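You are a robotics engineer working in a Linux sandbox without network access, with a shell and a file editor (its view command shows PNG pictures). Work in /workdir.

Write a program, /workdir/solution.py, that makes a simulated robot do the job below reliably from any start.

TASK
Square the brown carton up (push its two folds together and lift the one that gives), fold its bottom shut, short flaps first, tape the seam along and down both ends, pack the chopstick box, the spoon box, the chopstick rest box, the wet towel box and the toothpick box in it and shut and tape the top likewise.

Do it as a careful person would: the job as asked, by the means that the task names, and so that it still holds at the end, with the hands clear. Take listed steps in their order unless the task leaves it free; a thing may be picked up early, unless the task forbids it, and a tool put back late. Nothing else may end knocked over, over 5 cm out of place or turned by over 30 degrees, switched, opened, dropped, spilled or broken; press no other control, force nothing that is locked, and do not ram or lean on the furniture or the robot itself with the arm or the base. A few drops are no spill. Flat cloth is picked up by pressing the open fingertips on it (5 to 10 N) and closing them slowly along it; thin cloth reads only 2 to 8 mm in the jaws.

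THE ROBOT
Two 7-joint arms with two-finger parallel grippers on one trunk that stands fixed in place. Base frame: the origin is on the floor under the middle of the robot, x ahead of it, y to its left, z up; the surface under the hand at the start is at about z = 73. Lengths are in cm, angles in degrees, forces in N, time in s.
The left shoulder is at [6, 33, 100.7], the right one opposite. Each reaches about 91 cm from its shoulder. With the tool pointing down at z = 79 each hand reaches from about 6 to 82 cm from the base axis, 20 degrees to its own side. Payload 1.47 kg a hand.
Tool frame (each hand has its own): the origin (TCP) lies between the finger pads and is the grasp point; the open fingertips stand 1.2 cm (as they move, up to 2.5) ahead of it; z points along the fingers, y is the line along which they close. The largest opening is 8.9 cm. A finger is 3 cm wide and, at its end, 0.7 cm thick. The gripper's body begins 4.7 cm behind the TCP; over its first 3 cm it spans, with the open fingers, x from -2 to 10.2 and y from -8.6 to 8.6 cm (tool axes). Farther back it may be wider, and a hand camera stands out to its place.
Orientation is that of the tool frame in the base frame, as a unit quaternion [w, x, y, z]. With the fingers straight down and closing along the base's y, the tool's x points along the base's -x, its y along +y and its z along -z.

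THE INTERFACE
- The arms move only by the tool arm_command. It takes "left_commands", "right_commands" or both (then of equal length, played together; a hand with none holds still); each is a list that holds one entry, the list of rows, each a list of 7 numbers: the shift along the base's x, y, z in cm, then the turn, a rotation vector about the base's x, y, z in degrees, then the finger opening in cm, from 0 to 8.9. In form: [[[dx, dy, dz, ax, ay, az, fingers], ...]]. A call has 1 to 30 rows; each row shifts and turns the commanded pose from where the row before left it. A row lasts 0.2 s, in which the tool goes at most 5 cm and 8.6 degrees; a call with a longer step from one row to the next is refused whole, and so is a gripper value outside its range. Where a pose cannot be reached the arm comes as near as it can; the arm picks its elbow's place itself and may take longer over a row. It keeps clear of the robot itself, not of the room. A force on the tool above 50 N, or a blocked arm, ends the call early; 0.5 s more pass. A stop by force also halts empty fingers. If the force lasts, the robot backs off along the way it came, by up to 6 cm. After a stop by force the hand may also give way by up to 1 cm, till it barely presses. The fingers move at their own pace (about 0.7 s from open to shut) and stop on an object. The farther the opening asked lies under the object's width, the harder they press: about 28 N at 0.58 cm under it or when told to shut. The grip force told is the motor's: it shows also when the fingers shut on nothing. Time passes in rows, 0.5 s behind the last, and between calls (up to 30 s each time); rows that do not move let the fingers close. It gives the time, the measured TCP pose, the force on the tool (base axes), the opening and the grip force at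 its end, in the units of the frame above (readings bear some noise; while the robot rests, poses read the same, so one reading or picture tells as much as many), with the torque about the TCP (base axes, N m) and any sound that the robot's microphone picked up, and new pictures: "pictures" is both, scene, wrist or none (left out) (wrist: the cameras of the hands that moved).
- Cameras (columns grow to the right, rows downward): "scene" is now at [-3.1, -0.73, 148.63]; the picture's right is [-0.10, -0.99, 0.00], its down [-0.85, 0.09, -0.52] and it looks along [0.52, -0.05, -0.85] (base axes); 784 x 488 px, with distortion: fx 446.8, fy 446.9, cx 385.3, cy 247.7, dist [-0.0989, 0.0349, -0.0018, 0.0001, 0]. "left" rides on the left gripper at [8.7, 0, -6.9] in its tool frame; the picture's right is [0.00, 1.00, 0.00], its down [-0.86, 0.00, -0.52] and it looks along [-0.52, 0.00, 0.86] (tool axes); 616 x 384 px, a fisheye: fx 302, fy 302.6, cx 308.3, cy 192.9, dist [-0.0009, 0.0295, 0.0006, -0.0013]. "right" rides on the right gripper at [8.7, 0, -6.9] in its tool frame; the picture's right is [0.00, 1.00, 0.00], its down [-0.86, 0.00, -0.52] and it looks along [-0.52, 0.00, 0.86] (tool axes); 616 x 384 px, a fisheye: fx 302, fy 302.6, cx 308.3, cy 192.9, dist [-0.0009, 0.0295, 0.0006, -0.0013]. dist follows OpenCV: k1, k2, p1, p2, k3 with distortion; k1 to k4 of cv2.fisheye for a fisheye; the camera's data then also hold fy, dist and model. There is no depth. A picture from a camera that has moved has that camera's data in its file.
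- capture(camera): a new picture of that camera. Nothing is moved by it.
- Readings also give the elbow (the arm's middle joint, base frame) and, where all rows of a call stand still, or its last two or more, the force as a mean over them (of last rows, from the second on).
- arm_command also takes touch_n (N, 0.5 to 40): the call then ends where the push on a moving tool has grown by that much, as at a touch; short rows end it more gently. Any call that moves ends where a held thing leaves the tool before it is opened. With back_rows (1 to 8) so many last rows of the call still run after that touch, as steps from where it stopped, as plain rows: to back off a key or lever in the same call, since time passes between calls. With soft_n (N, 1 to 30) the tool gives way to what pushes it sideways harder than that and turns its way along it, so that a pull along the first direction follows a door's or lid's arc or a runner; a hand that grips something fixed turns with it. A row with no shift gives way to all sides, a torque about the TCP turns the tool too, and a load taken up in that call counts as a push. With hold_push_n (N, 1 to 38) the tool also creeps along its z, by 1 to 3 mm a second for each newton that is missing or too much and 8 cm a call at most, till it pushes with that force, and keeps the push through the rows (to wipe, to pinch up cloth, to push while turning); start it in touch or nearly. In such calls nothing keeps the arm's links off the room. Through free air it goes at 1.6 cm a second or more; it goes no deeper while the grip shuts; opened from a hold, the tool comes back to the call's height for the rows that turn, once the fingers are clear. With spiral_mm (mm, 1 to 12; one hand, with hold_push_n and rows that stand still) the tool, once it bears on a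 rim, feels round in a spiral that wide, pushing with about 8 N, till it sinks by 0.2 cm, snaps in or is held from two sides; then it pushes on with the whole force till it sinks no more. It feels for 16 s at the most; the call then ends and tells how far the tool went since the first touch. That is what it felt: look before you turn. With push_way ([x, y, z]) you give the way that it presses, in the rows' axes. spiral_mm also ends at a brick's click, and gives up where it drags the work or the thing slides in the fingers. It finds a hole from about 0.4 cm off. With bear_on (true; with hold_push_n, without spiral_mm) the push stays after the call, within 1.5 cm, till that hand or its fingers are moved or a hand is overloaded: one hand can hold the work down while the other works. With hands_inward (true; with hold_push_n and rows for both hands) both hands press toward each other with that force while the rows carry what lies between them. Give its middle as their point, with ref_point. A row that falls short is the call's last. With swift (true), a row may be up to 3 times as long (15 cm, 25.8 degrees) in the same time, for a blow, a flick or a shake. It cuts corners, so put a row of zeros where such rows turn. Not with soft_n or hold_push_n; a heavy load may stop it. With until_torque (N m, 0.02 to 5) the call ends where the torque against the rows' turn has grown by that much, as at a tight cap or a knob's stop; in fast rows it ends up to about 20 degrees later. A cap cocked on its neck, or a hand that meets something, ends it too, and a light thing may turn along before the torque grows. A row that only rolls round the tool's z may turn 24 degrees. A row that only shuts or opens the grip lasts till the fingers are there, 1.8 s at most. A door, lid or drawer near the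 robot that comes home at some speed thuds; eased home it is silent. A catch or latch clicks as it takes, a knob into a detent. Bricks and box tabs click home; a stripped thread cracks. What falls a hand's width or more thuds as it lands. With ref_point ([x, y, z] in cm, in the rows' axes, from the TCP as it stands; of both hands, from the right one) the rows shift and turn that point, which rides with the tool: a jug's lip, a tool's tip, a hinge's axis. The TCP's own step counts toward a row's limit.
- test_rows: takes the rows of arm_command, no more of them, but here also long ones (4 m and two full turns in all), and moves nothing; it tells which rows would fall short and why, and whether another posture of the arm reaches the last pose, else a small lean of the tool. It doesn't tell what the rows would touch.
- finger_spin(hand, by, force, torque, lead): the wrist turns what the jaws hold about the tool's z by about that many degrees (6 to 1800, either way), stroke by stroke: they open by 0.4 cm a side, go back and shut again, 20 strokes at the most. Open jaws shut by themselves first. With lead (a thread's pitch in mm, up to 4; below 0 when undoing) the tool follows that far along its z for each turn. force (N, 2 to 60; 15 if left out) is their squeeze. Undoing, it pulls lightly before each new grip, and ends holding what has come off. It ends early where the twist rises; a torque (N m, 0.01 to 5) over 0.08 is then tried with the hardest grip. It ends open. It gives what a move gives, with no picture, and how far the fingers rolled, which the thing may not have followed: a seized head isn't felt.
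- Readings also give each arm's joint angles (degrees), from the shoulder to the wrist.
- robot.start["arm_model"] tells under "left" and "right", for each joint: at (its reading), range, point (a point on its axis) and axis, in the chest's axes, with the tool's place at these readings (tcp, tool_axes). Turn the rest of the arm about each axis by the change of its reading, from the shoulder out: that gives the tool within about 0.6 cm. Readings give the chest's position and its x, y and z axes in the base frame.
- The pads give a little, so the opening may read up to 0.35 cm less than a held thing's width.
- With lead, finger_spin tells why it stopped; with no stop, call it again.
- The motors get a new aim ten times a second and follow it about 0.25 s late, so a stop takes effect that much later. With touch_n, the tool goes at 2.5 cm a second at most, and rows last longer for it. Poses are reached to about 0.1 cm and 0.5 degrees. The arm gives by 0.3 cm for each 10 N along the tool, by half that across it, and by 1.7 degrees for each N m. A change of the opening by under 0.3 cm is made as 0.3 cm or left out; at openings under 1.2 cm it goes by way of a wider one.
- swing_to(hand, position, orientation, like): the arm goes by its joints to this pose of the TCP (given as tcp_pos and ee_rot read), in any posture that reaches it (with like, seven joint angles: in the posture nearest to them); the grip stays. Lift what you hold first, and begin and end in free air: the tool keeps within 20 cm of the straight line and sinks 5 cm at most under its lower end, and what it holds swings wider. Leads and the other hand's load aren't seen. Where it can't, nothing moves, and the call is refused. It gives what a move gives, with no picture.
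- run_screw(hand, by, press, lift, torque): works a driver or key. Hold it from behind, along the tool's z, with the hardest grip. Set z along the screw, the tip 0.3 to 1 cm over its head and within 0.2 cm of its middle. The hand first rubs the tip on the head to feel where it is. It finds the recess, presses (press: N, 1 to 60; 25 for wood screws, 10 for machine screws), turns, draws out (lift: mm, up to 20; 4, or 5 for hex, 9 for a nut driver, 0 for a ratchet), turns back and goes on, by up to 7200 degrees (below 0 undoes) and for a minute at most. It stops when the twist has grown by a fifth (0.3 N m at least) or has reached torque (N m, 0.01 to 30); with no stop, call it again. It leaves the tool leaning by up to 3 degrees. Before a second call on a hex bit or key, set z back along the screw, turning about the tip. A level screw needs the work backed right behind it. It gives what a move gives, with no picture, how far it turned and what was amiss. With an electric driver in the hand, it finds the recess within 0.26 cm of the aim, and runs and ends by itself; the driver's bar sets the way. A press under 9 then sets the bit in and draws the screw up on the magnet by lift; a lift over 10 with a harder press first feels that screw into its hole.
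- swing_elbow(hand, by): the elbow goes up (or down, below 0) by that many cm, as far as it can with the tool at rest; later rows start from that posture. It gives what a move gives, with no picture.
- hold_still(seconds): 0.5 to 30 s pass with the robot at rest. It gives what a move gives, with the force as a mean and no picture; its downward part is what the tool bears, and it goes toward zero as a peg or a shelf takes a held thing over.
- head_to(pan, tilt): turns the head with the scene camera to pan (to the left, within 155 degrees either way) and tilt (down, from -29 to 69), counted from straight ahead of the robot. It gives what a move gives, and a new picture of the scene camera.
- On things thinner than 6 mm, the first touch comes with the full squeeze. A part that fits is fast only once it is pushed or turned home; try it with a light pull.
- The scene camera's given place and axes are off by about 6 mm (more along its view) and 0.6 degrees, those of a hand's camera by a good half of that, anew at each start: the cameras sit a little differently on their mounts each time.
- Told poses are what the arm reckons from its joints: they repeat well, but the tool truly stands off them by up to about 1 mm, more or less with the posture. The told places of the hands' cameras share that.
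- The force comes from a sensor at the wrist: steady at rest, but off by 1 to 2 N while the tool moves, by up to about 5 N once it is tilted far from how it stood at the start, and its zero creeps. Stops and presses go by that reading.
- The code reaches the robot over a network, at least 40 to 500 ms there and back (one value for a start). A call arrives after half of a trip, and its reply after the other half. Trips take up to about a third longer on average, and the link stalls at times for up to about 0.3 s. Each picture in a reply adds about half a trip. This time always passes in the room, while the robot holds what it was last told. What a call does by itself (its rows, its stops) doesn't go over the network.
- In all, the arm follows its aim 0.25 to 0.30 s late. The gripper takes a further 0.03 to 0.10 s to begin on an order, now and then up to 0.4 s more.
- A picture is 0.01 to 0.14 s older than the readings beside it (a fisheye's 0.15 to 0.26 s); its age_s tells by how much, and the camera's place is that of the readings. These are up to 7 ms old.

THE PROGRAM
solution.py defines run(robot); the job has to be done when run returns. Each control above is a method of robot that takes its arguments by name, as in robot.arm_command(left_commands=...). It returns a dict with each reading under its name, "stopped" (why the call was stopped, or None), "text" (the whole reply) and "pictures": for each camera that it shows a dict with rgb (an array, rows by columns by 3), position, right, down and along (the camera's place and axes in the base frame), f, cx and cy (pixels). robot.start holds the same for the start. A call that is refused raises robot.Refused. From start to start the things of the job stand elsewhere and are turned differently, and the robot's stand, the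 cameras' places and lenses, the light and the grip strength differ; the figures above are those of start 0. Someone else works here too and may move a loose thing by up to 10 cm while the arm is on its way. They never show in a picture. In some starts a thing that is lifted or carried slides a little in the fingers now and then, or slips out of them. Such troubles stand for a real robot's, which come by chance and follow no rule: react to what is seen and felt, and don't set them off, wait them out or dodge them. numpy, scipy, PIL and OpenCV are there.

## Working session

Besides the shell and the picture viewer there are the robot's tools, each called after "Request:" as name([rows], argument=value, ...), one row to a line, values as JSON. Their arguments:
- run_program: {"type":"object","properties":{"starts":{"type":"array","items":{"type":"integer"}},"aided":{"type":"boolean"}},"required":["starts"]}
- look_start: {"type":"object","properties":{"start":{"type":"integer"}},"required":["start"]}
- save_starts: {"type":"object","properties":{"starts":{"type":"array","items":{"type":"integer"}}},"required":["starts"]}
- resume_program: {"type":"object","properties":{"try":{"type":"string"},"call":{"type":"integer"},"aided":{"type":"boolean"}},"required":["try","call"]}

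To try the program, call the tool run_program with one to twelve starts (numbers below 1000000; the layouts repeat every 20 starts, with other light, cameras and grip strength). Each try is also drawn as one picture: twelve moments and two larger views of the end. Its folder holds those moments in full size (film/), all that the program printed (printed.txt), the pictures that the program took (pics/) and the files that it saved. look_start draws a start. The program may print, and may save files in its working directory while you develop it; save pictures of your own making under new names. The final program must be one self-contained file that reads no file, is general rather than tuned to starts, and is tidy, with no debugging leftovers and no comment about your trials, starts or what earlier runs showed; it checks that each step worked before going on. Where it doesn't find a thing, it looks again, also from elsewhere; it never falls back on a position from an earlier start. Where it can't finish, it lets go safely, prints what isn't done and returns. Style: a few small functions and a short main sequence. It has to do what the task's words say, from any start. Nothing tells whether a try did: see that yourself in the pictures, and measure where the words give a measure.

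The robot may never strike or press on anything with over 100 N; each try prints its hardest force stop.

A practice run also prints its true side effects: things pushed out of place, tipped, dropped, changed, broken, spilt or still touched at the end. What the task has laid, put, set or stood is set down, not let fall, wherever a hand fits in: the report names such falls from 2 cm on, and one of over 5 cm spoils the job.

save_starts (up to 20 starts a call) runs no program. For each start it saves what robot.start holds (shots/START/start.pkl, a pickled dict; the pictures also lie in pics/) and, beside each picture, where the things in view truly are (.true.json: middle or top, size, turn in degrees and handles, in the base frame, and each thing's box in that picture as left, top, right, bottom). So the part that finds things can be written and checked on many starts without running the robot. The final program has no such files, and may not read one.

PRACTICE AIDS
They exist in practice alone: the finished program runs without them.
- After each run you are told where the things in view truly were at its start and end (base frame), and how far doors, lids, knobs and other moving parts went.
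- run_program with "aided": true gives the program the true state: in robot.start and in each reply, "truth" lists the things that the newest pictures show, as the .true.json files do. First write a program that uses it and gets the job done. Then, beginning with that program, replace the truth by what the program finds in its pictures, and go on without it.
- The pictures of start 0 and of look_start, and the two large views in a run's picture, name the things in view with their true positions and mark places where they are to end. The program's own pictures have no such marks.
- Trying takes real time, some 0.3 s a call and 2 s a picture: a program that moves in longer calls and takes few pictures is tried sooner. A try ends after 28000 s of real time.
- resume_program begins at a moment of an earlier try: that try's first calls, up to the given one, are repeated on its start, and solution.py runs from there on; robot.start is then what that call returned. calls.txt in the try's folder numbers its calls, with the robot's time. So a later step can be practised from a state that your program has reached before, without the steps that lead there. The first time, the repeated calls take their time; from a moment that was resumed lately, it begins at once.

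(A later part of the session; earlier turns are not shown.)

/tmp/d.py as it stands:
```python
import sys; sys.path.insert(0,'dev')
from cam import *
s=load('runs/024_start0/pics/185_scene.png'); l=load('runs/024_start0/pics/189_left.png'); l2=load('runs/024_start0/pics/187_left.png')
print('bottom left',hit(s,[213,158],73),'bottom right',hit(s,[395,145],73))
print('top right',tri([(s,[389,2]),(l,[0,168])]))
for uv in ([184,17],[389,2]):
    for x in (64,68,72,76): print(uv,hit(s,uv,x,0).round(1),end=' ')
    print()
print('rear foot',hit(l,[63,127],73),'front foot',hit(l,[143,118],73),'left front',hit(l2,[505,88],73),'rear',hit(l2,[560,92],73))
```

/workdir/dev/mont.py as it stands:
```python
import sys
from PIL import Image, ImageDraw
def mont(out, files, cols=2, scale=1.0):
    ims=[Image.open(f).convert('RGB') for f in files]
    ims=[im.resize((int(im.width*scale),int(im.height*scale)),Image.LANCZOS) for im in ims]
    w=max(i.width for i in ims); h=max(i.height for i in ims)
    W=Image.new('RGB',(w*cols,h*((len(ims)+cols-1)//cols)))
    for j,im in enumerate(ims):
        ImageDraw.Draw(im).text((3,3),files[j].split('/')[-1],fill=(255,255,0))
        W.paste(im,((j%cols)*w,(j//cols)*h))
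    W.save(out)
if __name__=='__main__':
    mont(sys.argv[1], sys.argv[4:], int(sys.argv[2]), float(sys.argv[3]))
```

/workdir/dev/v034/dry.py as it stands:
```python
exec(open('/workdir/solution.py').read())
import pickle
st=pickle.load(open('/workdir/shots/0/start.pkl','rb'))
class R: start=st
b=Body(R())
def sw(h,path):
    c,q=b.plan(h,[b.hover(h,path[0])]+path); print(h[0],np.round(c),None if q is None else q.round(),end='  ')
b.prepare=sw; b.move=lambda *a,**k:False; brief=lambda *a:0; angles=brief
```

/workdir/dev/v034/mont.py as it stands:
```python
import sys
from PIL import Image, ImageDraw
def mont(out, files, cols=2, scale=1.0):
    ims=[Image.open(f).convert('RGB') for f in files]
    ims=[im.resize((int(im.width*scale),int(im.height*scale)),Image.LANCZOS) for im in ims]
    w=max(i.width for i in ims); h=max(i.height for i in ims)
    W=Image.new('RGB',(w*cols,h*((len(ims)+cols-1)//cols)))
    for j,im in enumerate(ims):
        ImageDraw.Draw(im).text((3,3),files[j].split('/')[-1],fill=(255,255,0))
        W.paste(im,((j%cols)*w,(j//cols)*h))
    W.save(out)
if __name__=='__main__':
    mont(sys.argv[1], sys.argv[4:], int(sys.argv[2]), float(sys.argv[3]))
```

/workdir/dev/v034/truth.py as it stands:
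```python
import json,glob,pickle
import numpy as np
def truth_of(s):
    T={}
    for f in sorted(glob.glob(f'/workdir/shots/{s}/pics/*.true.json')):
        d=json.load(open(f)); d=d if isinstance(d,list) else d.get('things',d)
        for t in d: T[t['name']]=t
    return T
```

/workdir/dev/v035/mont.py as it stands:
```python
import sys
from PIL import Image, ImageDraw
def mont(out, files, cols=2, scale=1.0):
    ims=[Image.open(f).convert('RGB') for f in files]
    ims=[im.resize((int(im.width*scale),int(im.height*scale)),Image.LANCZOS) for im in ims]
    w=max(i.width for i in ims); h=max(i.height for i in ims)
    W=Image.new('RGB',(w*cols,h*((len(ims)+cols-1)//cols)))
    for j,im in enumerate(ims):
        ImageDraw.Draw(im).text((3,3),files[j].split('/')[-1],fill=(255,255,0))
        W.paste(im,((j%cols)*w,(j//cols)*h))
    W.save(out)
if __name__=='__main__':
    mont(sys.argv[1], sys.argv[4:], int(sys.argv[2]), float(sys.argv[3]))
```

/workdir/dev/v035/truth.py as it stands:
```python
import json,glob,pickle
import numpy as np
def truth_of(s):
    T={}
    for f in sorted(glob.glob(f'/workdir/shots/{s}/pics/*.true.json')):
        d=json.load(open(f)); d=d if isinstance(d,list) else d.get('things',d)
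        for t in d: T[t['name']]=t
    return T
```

```bash
cd /workdir; sed -n '282,305p' runs/039_start1/printed.txt | cut -c1-420; python3 dev/mont.py v/a.png 2 1 runs/039_start1/film/09_1420s.png runs/039_start1/film/10_1442s.png
```

```text
 1413 roll [-0.1  3.9  1.2] rip, rip, rip r[ 61.4  11.1 111.1]F[ 0  0 -1]w2.2
 1414 press right 7.5 [7.4 0.3]
 1420 roll [-0.4  9.4  1.2] rip, rip, rip r[ 60.9  22.4 107.6]F[0 0 3]w2.2
 1423 SHORT [61.9 -2.  96.2] 23.391835676548446 21.090907395656103 [27.1, 39.7, 15.7, 29.3, -23.8, 94.8, 35.6] t: 1422.8
left_tcp_pos: [64.84, 2.26, 118.97]
left_ee_rot: [-0.005, 0.983, 0.028, 0.183]
left_contact_force: [-0.5, 0.5, -0.6]
left_torque: [-0.05, -0.12, -0.02]
left_width: 0.0
left_finger_force: 15.6
left_joint angles: [27.1, 39.7, 15.7, 29.3, -23.8, 94.8, 35.6]
left_elbow: [25.51, 21.38, 120.01]
left hand out of reach, approached as far as the arm can: row 11 (row 11: the arm would meet the oth
 1426 SHORT [ 63.   43.1 119.6] 49.47843556845434 29.196220669219485 [22.0, 42.2, 19.2, 54.7, -13.4, 84.3, 41.2] t: 1426.3
left_tcp_pos: [61.98, -1.82, 98.93]
left_ee_rot: [-0.001, 1.0, 0.031, 0.007]
left_contact_force: [-0.4, 0.6, -0.8]
left_torque: [-0.09, -0.06, -0.01]
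left_width: 0.0
left_finger_force: 14.7
left_joint angles: [22.0, 42.2, 19.2, 54.7, -13.4, 84.3, 41.2]
left_elbow: [27.0, 22.6, 119.09]
left hand out of reach, approached as far as the arm can: row 5 (row 5: the arm would meet the other arm
 1428 STOP stopped in row 6 (right hand): the force on the tool passed its limit at 109 N (the readin
```

View /workdir/v/a.png

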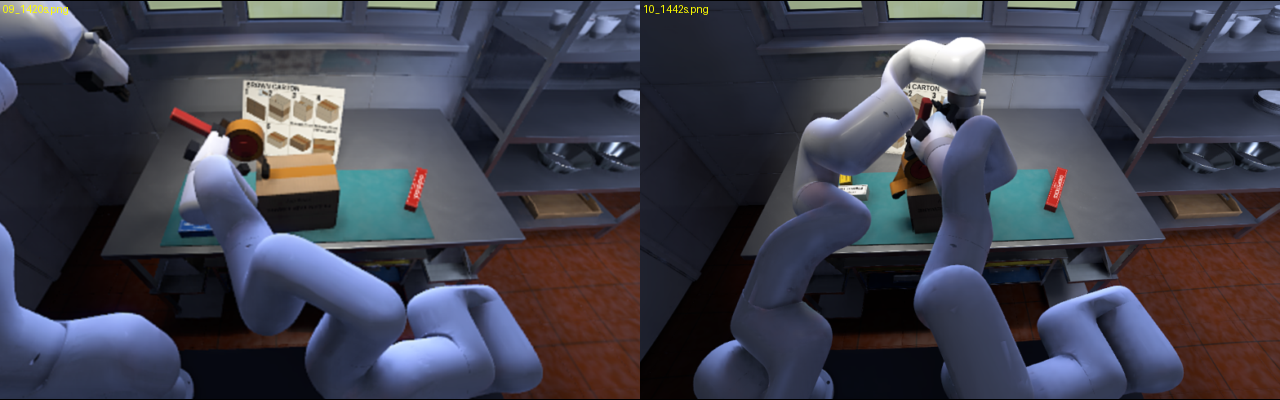

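```bash
cd /workdir; for r in runs/036_start21 runs/036_start38 runs/035_start38 runs/036_start0 runs/036_start19 runs/036_start7 runs/039_start1 runs/039_start4 runs/039_start8; do echo == $r; grep -B7 -E ' grip 2[0-9].*w2\.[0-9]$' $r/printed.txt | grep -E 'swing right|survey GUN' | cut -c1-120; grep -B1 'press left 22' $r/printed.txt | grep swing; done; grep -l 'would meet' runs/0[23]*/printed.txt
```

```text
== runs/036_start21
  268 swing right 7.8 [ 24. -48.  -3. 125. -11.  81.  21.]
  277 swing right 23.9 [-49. -61.  25. 123.  34.  93. -24.]
  284 survey GUN [ 61.3 -30. ] -0.3 q 0.61 err None
 1018 swing right 7.7 [ 24. -48.  -3. 125. -11.  81.  21.]
 1026 swing right 30.9 [ 18. -48.  -1. 125.  -7.  80.  17.]
 1030 survey GUN [ 62.2 -30. ] 0.4 q 0.63 err None
  255 swing left 7.9 [ -2. -41.  -0. 118.  25. 103.  94.]
 1005 swing left 8.0 [ -2. -41.  -0. 118.  26. 102.  94.]
== runs/036_start38
== runs/035_start38
  264 swing right 7.5 [ 24. -48.  -3. 125. -11.  81.  21.]
  273 swing right 14.3 [  7. -48.   5. 125.  -2.  80.  16.]
  279 survey GUNS[0] [ 60.5 -27. ] 0.4 q 0.58 err None
  249 swing left 7.6 [ -2. -41.  -0. 118.  25. 103.  94.]
== runs/036_start0
  265 swing right 6.4 [  8. -48.   4. 125.  -2.  80.  12.]
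  276 swing right 22.1 [  8. -48.   4. 125.  -2.  80.  12.]
  281 survey GUN [ 40. -30.] 0.5 q 0.71 err None
  981 swing right 6.2 [  8. -48.   4. 125.  -2.  80.  12.]
  990 swing right 24.9 [ 14. -48.   1. 125.  -5.  80.  15.]
  994 survey GUN [ 40.8 -30. ] 1.4 q 0.67 err None
  249 swing left 6.3 [ -2. -41.  -0. 118.  25. 103.  94.]
  964 swing left 6.9 [ -2. -41.  -0. 118.  25. 103.  93.]
== runs/036_start19
  240 swing right 3.9 [  5. -48.   5. 125.   0.  80.  10.]
  248 swing right 35.3 [-23. -52.  18. 125.  18.  83.  -8.]
  254 survey GUN [ 36.1 -41.9] 0.3 q 0.46 err None
  256 survey GUN [ 36.3 -41.9] 0.3 q 0.50 err None
  904 swing right 4.1 [  8. -48.   4. 125.  -2.  80.  12.]
  913 swing right 38.5 [-16. -51.  15. 125.  13.  82.  -3.]
  918 survey GUN [ 37.2 -41.8] 1.6 q 0.56 err None
  226 swing left 6.7 [  0. -40.  -1. 117.  25. 105.  88.]
  890 swing left 7.3 [  0. -40.  -1. 117.  25. 105.  88.]
== runs/036_start7
  246 swing right 6.7 [ 18. -48.  -1. 125.  -7.  80.  17.]
  256 swing right 20.5 [  4. -48.   6. 125.   1.  80.   9.]
  261 survey GUN [ 41.4 -36.6] 0.6 q 0.68 err None
  233 swing left 6.7 [ -1. -40.  -1. 117.  25. 104.  92.]
  897 swing left 7.1 [ -1. -40.  -1. 118.  25. 103.  92.]
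== runs/039_start1
  303 swing right 7.7 [ 24. -48.  -3. 125. -11.  81.  21.]
  315 swing right 27.9 [-49. -61.  25. 123.  34.  93. -24.]
  322 survey GUN [ 61.4 -30.1] -0.1 q 0.51 err None
  605 swing right 8.2 [ 24. -48.  -3. 125. -11.  81.  21.]
  615 swing right 26.2 [-53. -63.  26. 123.  34.  93. -18.]
  621 survey GUN [ 57.3 -30.8] -8.8 q 0.45 err None
  626 survey GUN [ 57.5 -30.8] -9.2 q 0.73 err None
  845 swing right 8.0 [ 24. -48.  -3. 125. -11.  81.  21.]
  856 swing right 29.9 [-51. -62.  26. 123.  34.  93. -21.]
  864 survey GUN [ 61.9 -33.1] -5.4 q 0.61 err None
 1086 swing right 8.6 [ 24. -48.  -3. 125. -11.  81.  21.]
 1097 swing right 29.3 [-53. -63.  26. 123.  34.  93. -18.]
 1103 survey GUN [ 61.7 -33.3] -6.6 q 0.56 err None
 1323 swing right 8.6 [ 24. -48.  -3. 125. -11.  81.  21.]
 1334 swing right 28.5 [-53. -63.  26. 123.  34.  93. -18.]
 1341 survey GUN [ 61.9 -33.1] -7.6 q 0.55 err None
  288 swing left 8.0 [ -1. -41.  -0. 118.  25. 103.  93.]
  586 swing left 7.5 [ -2. -41.  -0. 118.  26. 102.  94.]
  821 swing left 7.5 [ -2. -41.  -0. 118.  26. 102.  94.]
 1064 swing left 7.6 [  6. -42.  -4. 119.  22.  99. 101.]
 1301 swing left 7.5 [  6. -42.  -4. 119.  22.  99. 101.]
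== runs/039_start4
  234 swing right 6.1 [  8. -48.   4. 125.  -2.  80.  12.]
  242 swing right 35.8 [ 14. -48.   1. 125.  -5.  80.  15.]
  246 survey GUN [ 39.3 -35.1] 0.1 q 0.54 err None
  416 swing right 7.0 [ 18. -48.  -1. 125.  -7.  80.  17.]
  423 swing right 46.0 [-49. -61.  25. 123.  34.  93. -24.]
  429 survey GUN [ 39.1 -35. ] 0.5 q 0.55 err None
  222 swing left 6.4 [ -2. -41.  -0. 118.  26. 102.  94.]
  406 swing left 5.8 [  4. -43.  -3. 120.  23.  97. 106.]
== runs/039_start8
  255 swing right 5.5 [ 14. -48.   1. 125.  -5.  80.  15.]
  265 swing right 34.5 [ 14. -48.   1. 125.  -5.  80.  15.]
  270 survey GUN [ 34.3 -28.2] 0.6 q 0.46 err None
  273 survey GUN [ 34.5 -28.2] 0.4 q 0.51 err None
  241 swing left 5.7 [  7. -41.  -5. 118.  22. 100.  98.]
runs/039_start1/printed.txt
runs/039_start13/printed.txt
```

```bash
cd /workdir; cat dev/dry.py; cat dev/dry3.py
```

```text
import sys,pickle,os,time; sys.path.insert(0,'/workdir/dev')
from truth import truth_of
os.system('OUT=/tmp/sol_%d.py sh /workdir/dev/mk.sh'%os.getpid())
exec(open('/tmp/sol_%d.py'%os.getpid()).read())
VERB=os.environ.get('V')
class Fake:
    class Refused(Exception): pass
    def __init__(s,n):
        s.start=pickle.load(open(f'/workdir/shots/{n}/start.pkl','rb')); s.arms={h:Arm(s.start,h) for h in HANDS}
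        s.q={h:np.array([s.start[h+'_joint angles']],float) for h in HANDS}; s.cmd={h:[x[0] for x in s.arms[h].forward(s.q[h])[:2]] for h in HANDS}; s.w={h:8.9 for h in HANDS}
    def reply(s):
        r={'stopped':None,'heard':'rip','t':0}
        for h in HANDS:
            p,R=s.cmd[h]; r[h+'_tcp_pos']=p; r[h+'_ee_rot']=np.roll(Rotation.from_matrix(R).as_quat(),1); r[h+'_joint angles']=s.q[h][0]; r[h+'_width']=max(s.w[h],2.2); r[h+'_contact_force']=vec(0,15*SIDE[h],0)
        return r
    def arm_command(s,**k):
        for h in HANDS:
            worst=None
            for row in k.get(h+'_commands',[[]])[0]:
                p,R=s.cmd[h]; s.cmd[h]=[p+row[:3],Rotation.from_rotvec(row[3:6],degrees=True).as_matrix()@R]; s.w[h]=row[6]
                q0=s.q[h]; q,ok=s.arms[h].inverse(s.cmd[h],q0,4)
                if not ok[0]: q,ok=s.arms[h].inverse(s.cmd[h],q,12)
                s.q[h]=q; t,T,P,_=s.arms[h].forward(q); e=np.linalg.norm(t[0]-s.cmd[h][0]); d=np.abs(q-q0).max(); a=s.arms[h]
                margin=np.minimum(q[0]-a.range[:,0],a.range[:,1]-q[0]).min()
                bad=(not ok[0])*100+e+(d>30)*d+(margin<4)*1+(P[0,3,2]<95)*1
                if VERB and VERB in STEP[0]: print('     ',h[0],s.cmd[h][0],q[0].round(),round(d))
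                if bad>.9 and (worst is None or bad>worst[0]): worst=(bad,s.cmd[h][0],q[0].round(),round(e,1),round(d),round(margin),P[0,3,2].round())
            if worst:
                f=sys._getframe(); names=[]
                while f and f.f_code.co_name!='attempt': names.append(f'{f.f_code.co_name}:{f.f_lineno}'); f=f.f_back
                print('  !',STEP[0],h,[n for n in names[1:] if not n.startswith(('move','go:'))][:2],*worst[1:])
        return s.reply()
    def swing_to(s,hand,like,**k):
        s.q[hand]=np.array([like]); s.cmd[hand]=[x[0] for x in s.arms[hand].forward(s.q[hand])[:2]]; return s.reply()
    def hold_still(s,seconds): return s.reply()
STEP=['start']; WORLD={}
def dbg(b,tag,*a):
    if tag=='swing' and a[1]>30: print('  cost',STEP[0],*a)
def AID(b,p,t=0): return p
def require(c,t):
    if not c and 'reach' in t: raise OutOfReach(t)
def spot_gun(pictures,middle,span): return .9,WORLD.get('att','on its back'),WORLD['tape gun']
def match(pic,around,*a,**k):
    th=around.thing
    if th.name=='carton': return around._replace(thing=th),.9
    p=WORLD[th.name]
    if 'box' in th.name: p=p._replace(yaw=around.yaw+(p.yaw-around.yaw+90)%180-90)
    return p,.9
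def fit(pic,pose): return pose,.9
def roller_in_hand(b): return np.zeros(3)
Body.holds=lambda s,h: h=='right' and sys._getframe(1).f_code.co_name=='lay_strip'
def moved(*a): return False
_taped=taped
def taped(*a):
    with np.errstate(all='ignore'): _taped(*a)
    return True
def showing(*a): return np.zeros(1)
def look(self,c):
    self.seen[c]=self.robot.start['pictures'][c]; return self.seen[c]
Body.look=look
def press(self,hand,way,force,stiffness=25,most=2,rest=0): self.nudge(hand,way*most/4); return most/4
Body.press=press
_att=attempt
def attempt(body,step,*args):
    STEP[0]=step.__name__+' '+(label(args[0]) if args and isinstance(args[0],Thing) else label(args[0].thing) if args else '')
    if os.environ.get('ONLY') and step.__name__ not in os.environ['ONLY'].split(',')+['look_round']: return
    try: return step(body,*args)
    except Trouble as t: print('  TROUBLE',STEP[0],t); body.retire(*HANDS)
def setup(n):
    r=Fake(n); b=Body(r); b.state['truth']=[dict(t,name=k) for k,t in truth_of(n).items()]
    WORLD['board']=true_pose(b,MAT); WORLD['tape gun']=true_pose(b,GUN) or Pose(WORLD['board'].place+vec(-4.3,-31.2,0),0,GUN)
    for x in BOXES: WORLD[x.name]=true_pose(b,x)
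    return r
if __name__=='__main__':
  for n in map(int,sys.argv[1:]):
    t=time.time(); print('layout',n); r=setup(n); run(r); print('   %.0f s'%(time.time()-t))
import sys; args=sys.argv[1:]; sys.argv=['x']
exec(open('/workdir/dev/dry.py').read().replace("if __name__=='__main__':","if 0:"))
_shift=shift_gun
class Done(Exception): pass
def shift_gun(body,stages):
    _shift(body,stages); raise Done
_min=min
def min(*a,**k):
    r=_min(*a,**k)
    if 'key' in k and isinstance(r,tuple) and len(r)==2: print('      grip',r,round(k['key'](r)))
    return r
for n in map(int,args):
    r=setup(n); body=Body(r); body.retire(*HANDS); board=WORLD['board']; home=WORLD['tape gun']
    place=np.clip(vec(53,0,BOARD),board.place-[7,6,0],board.place+[7.5,5,0]); pose=Pose(place,1.1*place[1],HALF_SHUT)
    print('layout',n,board.place,place)
    for att,off,yaw in [('on reel and handle',None,0),('on reel and nose',None,30),('on reel and nose',None,-30),('upside down',None,0),('upside down',None,30),
        ('on its back',(8,-36,0),104),('on its back',(23,-26,0),130),('on reel and handle',(21,-27,0),164),('on reel and handle',(18,-30,0),-170),('on reel and nose',(5,-22,0),110),('on reel and nose',(0,-5,18.7),86),('upside down',(0,-18,0),80),('on its back',(15,-30,0),20)]:
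        WORLD['att']=att; WORLD['tape gun']=Pose(home.place if off is None else place+off,yaw,GUN); STEP[0]=f'{att} {off} {yaw}'
        print('   ',STEP[0])
        def find_gun(*a): return att,WORLD['tape gun']
        try: attempt.__globals__['x']=tidy_gun(body,board,home,pose)
        except Done: pass
        except Trouble as t: print('  TROUBLE',t); body.retire(*HANDS)
```

```bash
cd /workdir; grep -v -E '^left_|^right_|^ *$' runs/039_start13/printed.txt | awk '$1+0>=690 {f=1} f' | head -90 | cut -c1-250
```

```text
  698 gun [ 3.8 -1.7  0.1] 65 T [0.22, -0.15, -0.08] F [0.3, 0.3, -1.8]
      DROP 3
  704 gun [ 3.8 -1.7  0.1] 89 T [0.04, -0.18, -0.07] F [-0.1, 0.4, -4.7]
  709 gun None None T [0.07, -0.19, -0.06] F [0.2, 0.3, -0.7]
seal: experiment: dropped
  709 angles W 89.3 - 90.7 B 90.0 90.0 90.3 90.3 T 0.3 - -1.1 -0.9 [47.3, -5.6, 87.4] -89.0 91
  710 STOP stopped in row 4 (left hand): the held thing left the tool; the commanded pose is now the 
  713 spot 0.83 on reel and nose [ 57.  -31.5  73.8] 92 truth ([56.3, -29.9, 82.5], 90.0, 90)
  713 swing right 7.5 [ -1. -56.   9. 138.   3.  56.   6.]
  724 spot 1.03 on reel and nose [ 56.5 -31.   73.8] 92 truth ([56.3, -29.9, 82.5], 90.0, 90)
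  724 swing right 5.0 [  6. -40.   4. 114.   2. 101.  10.]
  736 spot 1.02 on reel and nose [ 56.5 -31.   73.8] 92 truth None
  736 swing right 10.7 [  3. -38.   6. 112.   4. 106. -83.]
  756 gun [4.  0.1 7.2] 90 T [-0.1, 0.0, -0.03] F [1.0, -0.4, -0.2]
  765 gun [ 3.4 -0.   7.4] 90 T [-0.05, 0.27, 0.01] F [0.5, 0.4, -4.8]
  770 shifted 1.04 r[ 37.7 -43.2  89.8]F[ 0  0 -4]w3.4
  776 spot 0.72 on reel and nose [ 40.5 -36.   73.8] -32 truth ([41.5, -43.1, 82.5], 0.0, 90)
  776 swing right 2.3 [ -0. -49.   8. 125.   4.  80.   6.]
  782 spot 0.34 on reel and nose [ 40.  -44.   73.8] 8 truth ([41.5, -43.1, 82.5], 0.0, 90)
  782 swing right 5.1 [  6. -40.   4. 114.   2. 101.  10.]
  794 spot 0.39 on reel and nose [ 40.  -44.   73.8] 8 truth ([41.5, -43.1, 82.5], 0.0, 90)
  794 swing right 16.3 [-22. -41.  18. 112.  12. 108. -12.]
  812 gun [ 4.1 -0.1  7.2] 90 T [-0.02, 0.0, 0.01] F [1.3, -0.1, -0.3]
  817 gun [3.8 0.  7.5] 45 T [-0.02, 0.28, 0.0] F [0.5, 0.5, -4.6]
  818 shifted 1.0 r[ 37.2 -42.4  87.1]F[ 0  1 -3]w3.4
  825 spot 0.9 on its back [ 37.5 -42.5  73.8] -12 truth None
  825 find HALF_SHUT [56.5 -5. ] 3.4 q 0.40 err [0.6 0.5 2.4]
  825 swing right 3.5 [  4. -48.   6. 125.   1.  80.   9.]
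  833 find HALF_SHUT [56.  -4.5] 3.4 q 0.85 0.84 err [0.1 1.  2.4]
  833 swing right 6.0 [  4. -48.   6. 125.   1.  80.   9.]
  838 survey HALF_SHUT [56.  -5.5] 1.2 q 0.71 err [0.1 0.  0.2]
  841 swing left 7.2 [  7. -41.  -4. 119.  22. 100.  99.]
  851 press left 22 [20.5  2. ]
  851 angles W 90.0 - 90.0 B 90.0 90.0 90.3 88.2 T -0.3 - 0.5 -0.9 [47.1, -5.7, 87.4] -89.0 91
  851 find HALF_SHUT [57. -5.] 1.2 q 0.41 err [1.2 0.5 0.2]
  851 swing right 3.4 [  4. -48.   6. 125.   1.  80.   9.]
  858 find HALF_SHUT [56.  -4.5] 1.2 q 0.83 0.84 err [-0.1  1.1  0.2]
  858 swing right 6.0 [  4. -48.   6. 125.   1.  80.   9.]
  863 survey HALF_SHUT [56.3 -5.5] 1.1 q 0.74 err [0.1 0.1 0.1]
  866 swing right 63.1 [-87. -78.  24. 119.  51. 115. -35.]
  872 survey GUN [ 37.1 -43. ] -9.8 q 0.64 err None
      moved red tape gun [43.7, -41.6, 81.8] [41.4, -42.0, 76.7] -10.0 0
  873 bare tape gun 0.0
  884 grip 28.1 l[56.2  1.9 94.2]F[-1 -1 16]w8.2 r[ 37.9 -43.1  76.8]F[-2  0  2]w2.2
  885 gun [ 3.7 -1.8  0.1] 0 T [0.11, 0.27, -0.02] F [-2.3, 0.8, 5.0]
  898 gun [ 3.7 -1.7 -0. ] 65 T [0.04, -0.2, -0.11] F [0.3, 0.5, -4.5]
  903 slide [-0.1 -0.  -0.3] l[56.3  2.  94.2]F[ 0 -1 16]w8.2 r[ 56.9 -33.9 101.7]F[ 0  1 -5]w2.2
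  904 gun [ 3.8 -1.7  0. ] 89 T [0.04, -0.18, -0.08] F [0.1, 0.4, -4.8]
  912 press right 6.5 [1.6 4. ]
  914 STOP stopped in row 3 (left hand): the held thing left the tool; the commanded pose is now the 
      moved red tape gun [56.8, -31.5, 98.8] [45.2, -43.7, 76.7] 0.0 0
  940 gun down -0.05 r[ 41.4 -45.5  76.8]F[ 0  0 -3]w2.2
seal: the right hand feels nothing to press on
  944 angles W 89.9 89.9 - B 87.2 87.2 48.2 - T - - - - [47.2, -5.0, 87.6] -90.0 92
  946 spot 0.91 on its back [ 42.  -45.   73.8] 0 truth None
  946 find HALF_SHUT [56.5 -4.5] 3.4 q 0.37 err [0.6 0.5 3.4]
  946 swing right 3.4 [  5. -56.   6. 138.  -2.  56.  11.]
  954 find HALF_SHUT [55.5 -4. ] -1.6 q 0.78 0.79 err [-0.4  1.  -1.6]
  954 swing right 6.3 [  5. -48.   5. 125.   0.  80.  10.]
  959 survey HALF_SHUT [56.1 -5. ] -0.4 q 0.70 err [ 0.2  0.  -0.4]
  962 swing left 6.1 [  9. -52.  -4. 132.  23.  73.  10.]
  964 swing right 4.9 [ -4. -51.   2. 131.  31.  77.   4.]
  969 inspect HALF_SHUT [56.1 -5. ] -0.4 q 2.05 1.14 0.84 0.83 0.81 0.80 0.95 0.99 err [ 0.2  0.  -0.4]
  970 inspect HALF_SHUT [56.1 -5. ] -0.4 q 2.14 2.42 0.88 0.85 0.84 0.68 0.94 0.99 err [ 0.2  0.  -0.4]
  973 swing left 7.9 [  7. -41.  -5. 118.  22. 101.  98.]
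  986 press left 22 [18.9  2. ]
  986 angles W 90.0 - 90.0 B 90.0 90.0 90.3 87.8 T 0.2 - 0.8 -0.8 [47.2, -5.0, 87.4] -90.0 91
  986 find HALF_SHUT [57.1 -4.5] -0.4 q 0.41 err [ 1.2  0.5 -0.4]
  986 swing right 1.8 [ -1. -56.   9. 138.   3.  56.   6.]
  992 find HALF_SHUT [56.1 -4. ] -0.4 q 0.76 0.76 err [-0.   1.  -0.4]
  992 swing right 6.4 [  4. -48.   6. 125.   1.  80.   9.]
  997 survey HALF_SHUT [56.3 -5. ] -0.4 q 0.74 err [ 0.1  0.  -0.4]
 1000 swing right 59.3 [-80. -74.  25. 120.  50. 112. -42.]
 1006 survey GUN [ 41.3 -45.4] 1.0 q 0.66 err None
 1007 bare tape gun 0.0
 1018 grip 27.6 l[56.5  2.5 94.3]F[-1 -1 15]w8.2 r[ 42.1 -45.4  76.8]F[ 2 -1  0]w2.2
 1019 gun [ 3.8 -1.7  0.1] 0 T [0.11, 0.17, -0.03] F [-1.4, -1.4, 2.6]
 1031 gun [ 3.8 -1.7  0. ] 65 T [0.19, -0.11, -0.08] F [0.3, 0.4, -2.9]
 1035 slide [-0.  -0.  -0.4] l[56.5  2.6 94.2]F[ 0  0 15]w8.2 r[ 57.4 -33.3 100.5]F[ 0  0 -5]w2.2
 1036 gun [ 3.7 -1.7  0. ] 85 T [0.04, -0.16, -0.08] F [0.3, 0.4, -4.5]
 1042 press right 6.5 [5.9 3.4]
 1045 roll [  0.3 -13.1  -2.1] rip, rip l[56.6  2.8 94.2]F[ 0  2 16]w8.2 r[ 56.9 -27.4 106.4]F[ 0 -4 -5]w2.2
 1054 press right 7.5 [6.8 1.1]
 1056 roll [ 0.5 -8.6  0.5] rip l[56.6  2.7 94.2]F[ 1  0 15]w8.2 r[ 57.1 -10.5 111.2]F[ 0 -1  8]w2.5
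 1059 press right 7.5 [ 7.3 -0.6]
 1062 roll [ 0.4 -3.3  0.8] riprip, rip l[56.6  2.7 94.2]F[ 0  1 15]w8.2 r[ 57.1  -5.5 111.6]F[1 0 3]w2.2
 1062 press right 7.5 [7.9 0. ]
 1063 STOP stopped in row 3 (left hand): the held thing left the tool; the commanded pose is now the 
 1072 roll [0.5 3.1 1. ] rip, rip r[ 57.3   5.4 110.5]F[ 0  0 -4]w2.2
 1073 press right 7.5 [6.7 0.6]
```

```bash
cd /workdir; grep -v -E '^left_|^right_|^ *$' runs/039_start19/printed.txt | awk '$1+0>=780 {f=1} f' | head -50 | cut -c1-250
```

```text
  784 survey GUN [ 32.8 -43. ] -9.2 q 0.52 err None
      moved red tape gun [39.7, -41.0, 81.6] [37.1, -42.0, 76.7] -10.0 0
  786 bare tape gun 0.0
  797 grip 27.8 l[51.   2.3 94.2]F[-1  0 16]w8.3 r[ 33.6 -43.2  76.8]F[-2  0  3]w2.2
  798 gun [ 3.8 -1.7  0.1] 0 T [0.09, 0.19, -0.05] F [0.1, -0.8, 0.1]
  812 gun [ 3.8 -1.7  0. ] 65 T [0.33, -0.41, 0.46] F [-3.0, -2.3, -2.3]
      DROP 2
  815 gun [ 3.9 -1.8  0. ] 77 T [0.03, -0.56, 0.54] F [-3.9, -3.2, -6.7]
  820 gun [15.2  2.3  3.5] 88 T [0.06, -0.55, 0.4] F [-3.9, -6.5, -0.2]
      moved red tape gun [56.4, -27.7, 84.5] [50.8, -21.8, 76.7] 96.0 0
  829 STOP stopped in row 30 (right hand): the held thing left the tool; the commanded pose is now th
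seal: stopped in row 30 (right hand): the held thing left the tool; the commanded pose is now the measured one
  829 angles W 91.1 91.1 88.9 B 89.6 89.6 87.8 86.7 T 0.8 - - - [42.5, -4.8, 88.0] -89.0 91
  832 spot 0.54 upside down [ 53.  -23.5  73.8] 92 truth None
  832 swing right 6.8 [-28. -63.  21. 137.  30.  62. -15.]
  841 spot 0.54 on its back [ 53.  -26.   73.8] 96 truth None
  841 swing right 4.8 [  8. -40.   4. 114.   2. 101.  11.]
  853 spot 0.59 on its back [ 53.  -26.   73.8] 96 truth None
  853 swing right 23.1 [  6. -38.   4. 112.   3. 106. -86.]
  873 gun [ 8.4 -1.7  0.2] 0 T [0.21, -0.01, 0.08] F [0.2, -0.1, 0.8]
  884 gun [ 8.4 -1.8  0.5] 2 T [-0.1, 0.5, 0.0] F [0.3, 0.1, -4.5]
      moved red tape gun [40.6, -39.9, 93.4] [40.5, -40.0, 76.7] 1.0 0
  895 shifted 1.16 r[ 32.1 -41.8  77. ]F[-2  0 -2]w2.2
  902 spot 0.91 on its back [ 37.  -42.   73.8] 0 truth None
  902 find HALF_SHUT [53.  2.] -7.2 q 0.30 err [-0.2 -2.5 -2.2]
  902 swing right 1.7 [ -1. -56.   9. 138.   3.  56.   6.]
  910 find HALF_SHUT [52.5  1.5] -7.2 q 0.69 0.70 err [-0.7 -3.  -2.2]
  910 swing right 7.2 [  8. -48.   4. 125.  -2.  80.  12.]
  916 survey HALF_SHUT [50.6  3. ] -3.9 q 0.37 err [-2.6 -1.6  1.1]
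  919 survey HALF_SHUT [53.2  2.8] -6.4 q 0.39 err [ 0.  -1.8 -1.4]
  923 survey HALF_SHUT [50.6  2.9] -3.8 q 0.37 err [-2.5 -1.6  1.2]
  927 survey HALF_SHUT [53.2  2.8] -6.2 q 0.39 err [ 0.  -1.7 -1.2]
  929 swing left 6.2 [ -1. -40.  -1. 117.  25. 105.  88.]
  937 press left 22 [24.3 -0.2]
  937 angles W 90.6 90.6 89.4 B 87.0 87.7 48.1 36.9 T - 28.9 - -0.7 [43.3, 2.4, 86.2] -153.0 82
  937 find HALF_SHUT [56.2  0.8] -6.2 q 0.16 err [ 8.8  6.1 55.8]
  937 swing right 3.4 [  5. -48.   5. 125.   0.  80.  10.]
  944 find HALF_SHUT [49.7  2.3] 13.8 q 0.44 0.51 err [ 2.1  7.5 73.8]
  944 swing right 6.5 [  8. -48.   4. 125.  -2.  80.  12.]
  950 survey HALF_SHUT [48.7  1.3] 4.6 q 0.31 err [ 0.9  6.4 62.6]
  953 survey HALF_SHUT [52.   1.6] 4.0 q 0.35 err [ 4.2  6.7 61. ]
  956 survey HALF_SHUT [48.6  1.3] 5.2 q 0.30 err [ 0.7  6.3 61.2]
  959 survey HALF_SHUT [52.   1.5] 4.1 q 0.34 err [ 3.7  6.4 58.1]
  962 survey HALF_SHUT [48.5  1.2] 7.9 q 0.33 err [ 0.3  6.1 61.9]
seal: the long flaps do not lie flat
  966 angles W 91.5 91.5 88.5 B 88.0 88.5 48.1 34.6 T - 28.9 - -0.6 [43.0, 2.1, 86.4] -143.0 83
  970 spot 0.91 on its back [ 37.  -42.   73.8] 0 truth None
  970 find HALF_SHUT [53.5  0.5] 12.8 q 0.22 err [ 3.7  4.3 55.8]
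  970 swing right 5.3 [  8. -40.   4. 114.   2. 101.  11.]
  980 find HALF_SHUT [52.   0.5] 7.8 q 0.55 0.55 err [ 2.2  4.3 50.8]
```

```bash
cd /workdir; diff dev/v036/gun.py dev/gun.py | head -60; diff dev/v036/tape.py dev/tape.py; grep -v -E '^left_|^right_|^ *$' runs/039_start13/printed.txt | awk '$1+0>=1073 {f=1} f' | head -20 | cut -c1-250
```

```text
3,6d2
< def find_gun(body, board):
<     return find(body, [GUN], board, span=(26, 54), turns=range(-160, 200, 8))
< 
< 
20,21c16,17
<     turn = [(Pose(pose.place + vec(2, -25.5, 0) - 6 * rot(Z, yaw)[:, 0], yaw), np.interp(yaw, [PIV0, PIV1], [30, 66]))
<             for yaw in np.linspace(gun.yaw, PIV1, 19)]
---
>     turn = [(Pose(pose.place + vec(2, -27, 0) - 6 * rot(Z, yaw)[:, 0], yaw), np.interp(yaw, [90, 160], [30, 66]))
>             for yaw in np.linspace(gun.yaw, 160, 19)]
27,29d22
< PIV0, PIV1 = 90, 160
< 
< 
45c38
< def take_gun(body, board, pose, work=()):
---
> def take_gun(body, gun, pose, work=()):
47d39
<     gun = find_gun(body, board)
50c42
<     gun = approach(body, 'right', [GUN], gun, lambda gun: [gun_grip(gun, 6, up, -1.5) for up in (14, 11)], heading)
---
>     gun = approach(body, 'right', gun, lambda gun: [gun_grip(gun, 6, up, -1.5) for up in (14, 11)], heading)
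74a67,92
> def shift_gun(body, stages):
>     """Take the gun by its handle as it lies, lead it through stages (its place and axes) and set it down at the last."""
>     lying = stages[0][1]
>     heading, pitch = lying[:, 0], np.degrees(np.arcsin(max(lying[2, 0], 0)))
> 
>     def way(camera, lean):
>         axes = rot(np.cross(heading, Z), pitch + camera * lean) @ frame(-Z, heading * camera)
>         held = [(place - 4 * turn[:, 0], turn @ lying.T @ axes, 0) for place, turn in stages]
>         return [(held[0][0] - axes[:, 2] * back, axes, 7.5) for back in (13, 0)] + held[1:]
> 
>     grips = [(camera, lean) for camera in (1, -1) for lean in (0, 20, 38)]
>     way = way(*min(grips, key=lambda grip: body.plan('right', way(*grip))[0] - 8 * grip[0] + grip[1] / 2))
>     body.prepare('right', way)
>     body.go('right', way[0])
>     body.go('right', way[1], step=.6, touch_n=5)
>     require(1.7 < body.grip('right', 0) < 3.9, 'the handle is not in the jaws')
>     dbg(body, 'gun')
>     body.go('right', *way[2:-1], step=1.5, turn=5, holding=True)
>     dbg(body, 'gun')
>     body.go('right', way[-1], step=.4, touch_n=6)
>     dbg(body, 'shifted', body.aim['right'][0][2] - way[-1][0][2])
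>     body.grip('right', 5.5)
>     body.nudge('right', body.aim['right'][1][:, 2] * -7, step=1)
>     body.retire('right')
> 
> 
76,80c94,113
<     """Put the gun back in its place if it has fallen."""
<     gun = find_gun(body, board)
<     if abs(gun.yaw - home.yaw) > 20 or np.linalg.norm(corners(gun).mean(0) - corners(home).mean(0)) > 4.5:
<         take_gun(body, board, pose)
<         put_gun(body, home, pose)
---
>     """See to it that the gun lies on its back in its own place, bringing it there first and then rolling it; return its pose."""
3c3
< def pin(body, shape, pose):
---
> def pin(body, pose):
6c6
<         return tips(on_rim(shape, pose)(7, 0, up + .6), leaning('left', pose, 25, Y), np.interp(up, [.5, 3], [8, 8.9]))
---
>         return tips(on_rim(pose)(7, 0, up + .6), leaning('left', pose, 25, Y), np.interp(up, [.5, 3], [8, 8.9]))
13c13
<     pinned = measure(body, shape, pose)
---
>     pinned = measure(body, pose)
18c18
< def rolling(shape, pose, place, up, tilt=0, shift=0):
---
> def rolling(pose, place, up, tilt=0, shift=0):
21c21
<     return on_rim(shape, pose)(place, 0, up) - axes @ (vec(18.25, 3.35, 0) + shift), axes, 0
---
>     return on_rim(pose)(place, 0, up) - axes @ (vec(18.25, 3.35, 0) + shift), axes, 0
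24c24
< def tape(body, shape, pose, shift):
---
> def tape(body, pose, shift):
26c26
<     rim, along = on_rim(shape, pose), rot(Z, pose.yaw)[:, 1]
---
>     rim, along = on_rim(pose), rot(Z, pose.yaw)[:, 1]
29c29
<         return rolling(shape, pose, place, up, tilt, shift)
---
>         return rolling(pose, place, up, tilt, shift)
42c42
<         body.go('right', roller(-17, -2, -25), roller(-16, -6, -25), roller(-14.8, -6, -25), step=2, holding=True)
---
>         body.go('right', roller(-14.8, -6, -25), step=2, holding=True)
74c74
< def taped(body, shape, pose):
---
> def taped(body, pose):
76c76
<     rim, views, ratios = on_rim(shape, pose), {}, []
---
>     rim, views, ratios = on_rim(pose), {}, []
93,97c93,96
< def seal(body, shape, around, board, home, passes):
<     """Pin the long flaps down and tape them; passes notes which strips were heard to be laid from end to end."""
<     pose = pin(body, shape, measure(body, shape, around))
<     work = [rolling(shape, pose, *stage) for stage in ((-20, 4), (-14, -6, -25), (0, 1, 20), (13, -6, 60))]
<     seat = take_gun(body, board, pose, work)
---
> def lay_strip(body, pose, gun, home, passes):
>     """Take the gun, tape the pinned carton and put the gun back; each new strip is aimed a little differently."""
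>     work = [rolling(pose, *stage) for stage in ((-17.5, -6, -25), (0, 1, 20), (13, -6, 60), (-20, 4))]
>     seat = take_gun(body, gun, pose, work)
99c98
<         body.go('right', work[0], step=3, holding=True)
---
>         body.go('right', work[0], step=2, holding=True)
104c103
<         tape(body, shape, pose, slide + Z * (-.2, .3, .9)[len(passes) % 3])
---
>         tape(body, pose, slide + Z * (-.2, .3, .9)[len(passes) % 3])
108,111c107,116
<             with suppress(Trouble):
<                 put_gun(body, home, pose)
<     body.let_go()
<     require(taped(body, shape, measure(body, shape, pose)) or sum(passes) > 1, 'the strip has a gap')
---
>             put_gun(body, home, pose)
> 
> 
> def seal(body, guess, board, home, passes):
>     """Tape the seam until the strip is seen to be whole; passes notes which strips were heard to be laid from end to end."""
>     while True:
>         gun, pose = tidy_gun(body, board, home, guess), measure(body, guess)
>         if passes and (taped(body, pose) or sum(passes) > 1):
>             return
>         lay_strip(body, pin(body, pose), gun, home, passes)
 1073 press right 7.5 [6.7 0.6]
 1078 roll [0.5 9.1 0.9] riprip, rip r[ 57.4  16.9 106.8]F[ 0  1 -3]w2.2
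 1081 SHORT [56.3 -8.  96.2] 23.245049072596267 20.395832371079127 [31.8, 36.5, 21.3, 35.0, -27.3, 94.7, 41.2] t: 1081.4
left hand out of reach, approached as far as the arm can: row 11 (row 11: the arm would meet the other 
 1085 SHORT [ 60.4  37.  119.6] 49.14783737635687 28.62573017855745 [25.3, 39.0, 24.3, 60.0, -16.1, 82.7, 45.7] t: 1084.8
left hand out of reach, approached as far as the arm can: row 5 (row 5: the arm would meet the other arm;
 1086 STOP stopped in row 6 (right hand): the force on the tool passed its limit at 72 N (the reading
seal: stopped in row 6 (right hand): the force on the tool passed its limit at 72 N (the readings are from after the stop); the commanded pose is now the measured one
 1086 angles W 89.6 89.6 90.4 B 90.0 90.0 90.3 90.3 T - 14.1 - - [47.7, -4.8, 87.5] -91.0 92
 1091 SHORT [ 30.3  27.  119. ] 46.225041451802774 1.8472011474150525 [34.6, 48.1, 22.4, 31.7, -17.9, 100.9, 43.7] t: 1090.9
left hand out of reach, approached as far as the arm can: row 2 (row 2: the arm is stretched; short 
 1091 spot 0.28 on reel and nose [73.  -0.5 73.8] -80 truth ([58.1, 3.5, 106.1], -100.0, 88)
 1091 swing right 4.6 [  4. -48.   6. 125.   1.  80.   9.]
 1101 spot 0.43 on reel and handle [24.  -5.5 73.8] 152 truth None
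 1101 swing right 4.3 [ -1. -56.   9. 138.   3.  56.   6.]
 1112 spot 0.27 on reel and handle [24.5 -6.  73.8] 152 truth None
seal: the tape gun is not to be seen
 1112 angles W 89.6 89.6 90.4 B 90.0 90.0 90.3 90.2 T - 14.0 0.5 - [47.7, -4.8, 87.6] -91.0 92
 1118 SHORT [ 30.3  27.  119. ] 45.94665839734877 0.0 [37.2, 50.7, 17.9, 25.2, -15.3, 104.1, 42.2] t: 1118.0
left hand out of reach, approached as far as the arm can: row 1 (row 1: the arm is stretched; short 
```

```bash
cd /workdir/dev; (ONLY=seal timeout 550 python3 dry.py 0 1 2 3 4 5 6 7 8 9 > /tmp/d1.txt 2>&1 &) ; ONLY=seal timeout 550 python3 dry.py 10 11 12 13 14 15 16 17 18 19 > /tmp/d2.txt 2>&1; sleep 5; cat /tmp/d1.txt /tmp/d2.txt | grep -v 'packed' | cut -c1-200
```

```text
layout 0
  cost seal HALF_SHUT right 31.9 [-49. -61.  25. 123.  34.  93. -24.]
  cost seal SHUT right 36.1 [ 14. -48.   1. 125.  -5.  80.  15.]
                                                                                                                                                                                                        
   3 s
layout 1
  cost seal HALF_SHUT right 31.2 [-49. -61.  25. 123.  34.  93. -24.]
  cost seal SHUT right 38.5 [ 24. -48.  -3. 125. -11.  81.  21.]
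                                                                                                                                                                                                        
   3 s
layout 2
  cost seal HALF_SHUT right 34.9 [ 14. -48.   1. 125.  -5.  80.  15.]
  cost seal SHUT right 36.2 [  8. -48.   4. 125.  -2.  80.  12.]
                                                                                                                                                                                                        
   3 s
layout 3
  cost seal HALF_SHUT right 35.1 [ 14. -48.   1. 125.  -5.  80.  15.]
  cost seal SHUT right 36.6 [  8. -48.   4. 125.  -2.  80.  12.]
                                                                                                                                                                                                        
   3 s
layout 4
  cost seal HALF_SHUT right 34.5 [ 14. -48.   1. 125.  -5.  80.  15.]
  cost seal SHUT right 35.8 [  5. -48.   5. 125.   0.  80.  10.]
                                                                                                                                                                                                        
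   3 s
layout 5
  ! look_round  right ['call:134', 'retire:171'] [ 32.8 -24.3 117.7] [  -3.  -34.   12.  111.    7.  102. -171.] 0.0 5 4 128.0
  cost seal HALF_SHUT right 30.1 [-49. -61.  25. 123.  34.  93. -25.]
  cost seal SHUT right 36.4 [ 18. -48.  -1. 125.  -7.  80.  16.]
                                                                                                                                                                                                        
   3 s
layout 6
  cost seal SHUT right 35.8 [-44. -59.  24. 123.  31.  90. -21.]
                                                                                                                                                                                                        
   3 s
layout 7
  cost seal HALF_SHUT right 35.1 [  9. -48.   4. 126.  -2.  80.  11.]
  cost seal SHUT right 36.4 [  9. -48.   4. 126.  -2.  80.  11.]
                                                                                                                                                                                                        
   3 s
layout 8
  cost seal HALF_SHUT right 36.5 [ 14. -48.   1. 125.  -5.  80.  15.]
  cost seal SHUT right 39.6 [ 14. -48.   1. 125.  -5.  80.  15.]
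                                                                                                                                                                                                        
   3 s
layout 9
  cost seal HALF_SHUT right 33.0 [ 19. -48.  -1. 125.  -8.  80.  18.]
  cost seal SHUT right 35.7 [ 14. -48.   1. 125.  -5.  80.  15.]
                                                                                                                                                                                                        
   4 s
layout 10
  cost seal HALF_SHUT right 34.8 [ 14. -48.   1. 125.  -5.  80.  15.]
  cost seal SHUT right 36.2 [  8. -48.   4. 125.  -2.  80.  12.]
                                                                                                                                                                                                        
   3 s
layout 11
  cost seal HALF_SHUT right 33.1 [ 24. -48.  -4. 125. -11.  81.  21.]
  cost seal SHUT right 34.2 [ 14. -48.   1. 125.  -5.  80.  15.]
                                                                                                                                                                                                        
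   3 s
layout 12
  cost seal HALF_SHUT right 32.7 [-49. -61.  25. 123.  34.  93. -24.]
  cost seal SHUT right 36.6 [ 14. -48.   1. 125.  -5.  80.  15.]
                                                                                                                                                                                                        
   3 s
layout 13
  cost seal HALF_SHUT right 36.1 [  5. -48.   6. 125.   0.  80.  10.]
  cost seal SHUT right 37.3 [-13. -50.  14. 125.  11.  81.  -0.]
                                                                                                                                                                                                        
   3 s
layout 14
  cost seal SHUT right 37.2 [-44. -59.  24. 123.  31.  90. -22.]
                                                                                                                                                                                                        
   3 s
layout 15
  cost seal SHUT right 36.6 [ 20. -48.  -2. 125.  -9.  81.  18.]
                                                                                                                                                                                                        
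   3 s
layout 16
  ! look_round  right ['call:134', 'retire:171'] [ 30.  -27.1 119. ] [   3.  -38.    6.  112.    4.  106. -171.] 0.0 4 4 127.0
  cost seal HALF_SHUT right 34.2 [ 13. -48.   2. 125.  -5.  80.  15.]
  cost seal SHUT right 37.2 [ 13. -48.   2. 125.  -5.  80.  15.]
                                                                                                                                                                                                        
   3 s
layout 17
  cost seal HALF_SHUT right 33.2 [ 18. -48.  -1. 125.  -7.  80.  17.]
  cost seal SHUT right 36.2 [ 14. -48.   1. 125.  -5.  80.  15.]
                                                                                                                                                                                                        
   3 s
layout 18
  cost seal HALF_SHUT right 30.1 [-49. -61.  25. 123.  34.  93. -24.]
  cost seal SHUT right 38.2 [ 24. -48.  -4. 125. -11.  81.  21.]
                                                                                                                                                                                                        
   4 s
layout 19
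  cost seal HALF_SHUT right 39.0 [  5. -48.   5. 125.   0.  80.  10.]
  cost seal SHUT right 42.7 [ -9. -50.  12. 125.   9.  81.   1.]
  ! seal SHUT right ['call:134', 'lay_strip:986'] [ 44.8 -33.8  93.2] [   4.  -20.    1.  179. -167.   69.   21.] 0.2 11 2 130.0
  ! seal SHUT right ['call:134', 'tape:930'] [ 44.8 -32.4  93.2] [   8.  -20.    2.  179. -162.   70.   20.] 0.0 5 2 130.0
  ! seal SHUT right ['call:134', 'nudge:241'] [ 44.9 -30.1  93.2] [  14.  -18.    5.  178. -154.   71.   18.] 0.0 3 3 130.0
  ! seal SHUT right ['call:134', 'roll:920'] [ 44.9 -30.1  94.7] [  13.  -24.    4.  178. -154.   66.   16.] 0.0 3 3 130.0
                                                                                                                                                                                                        
   4 s
```

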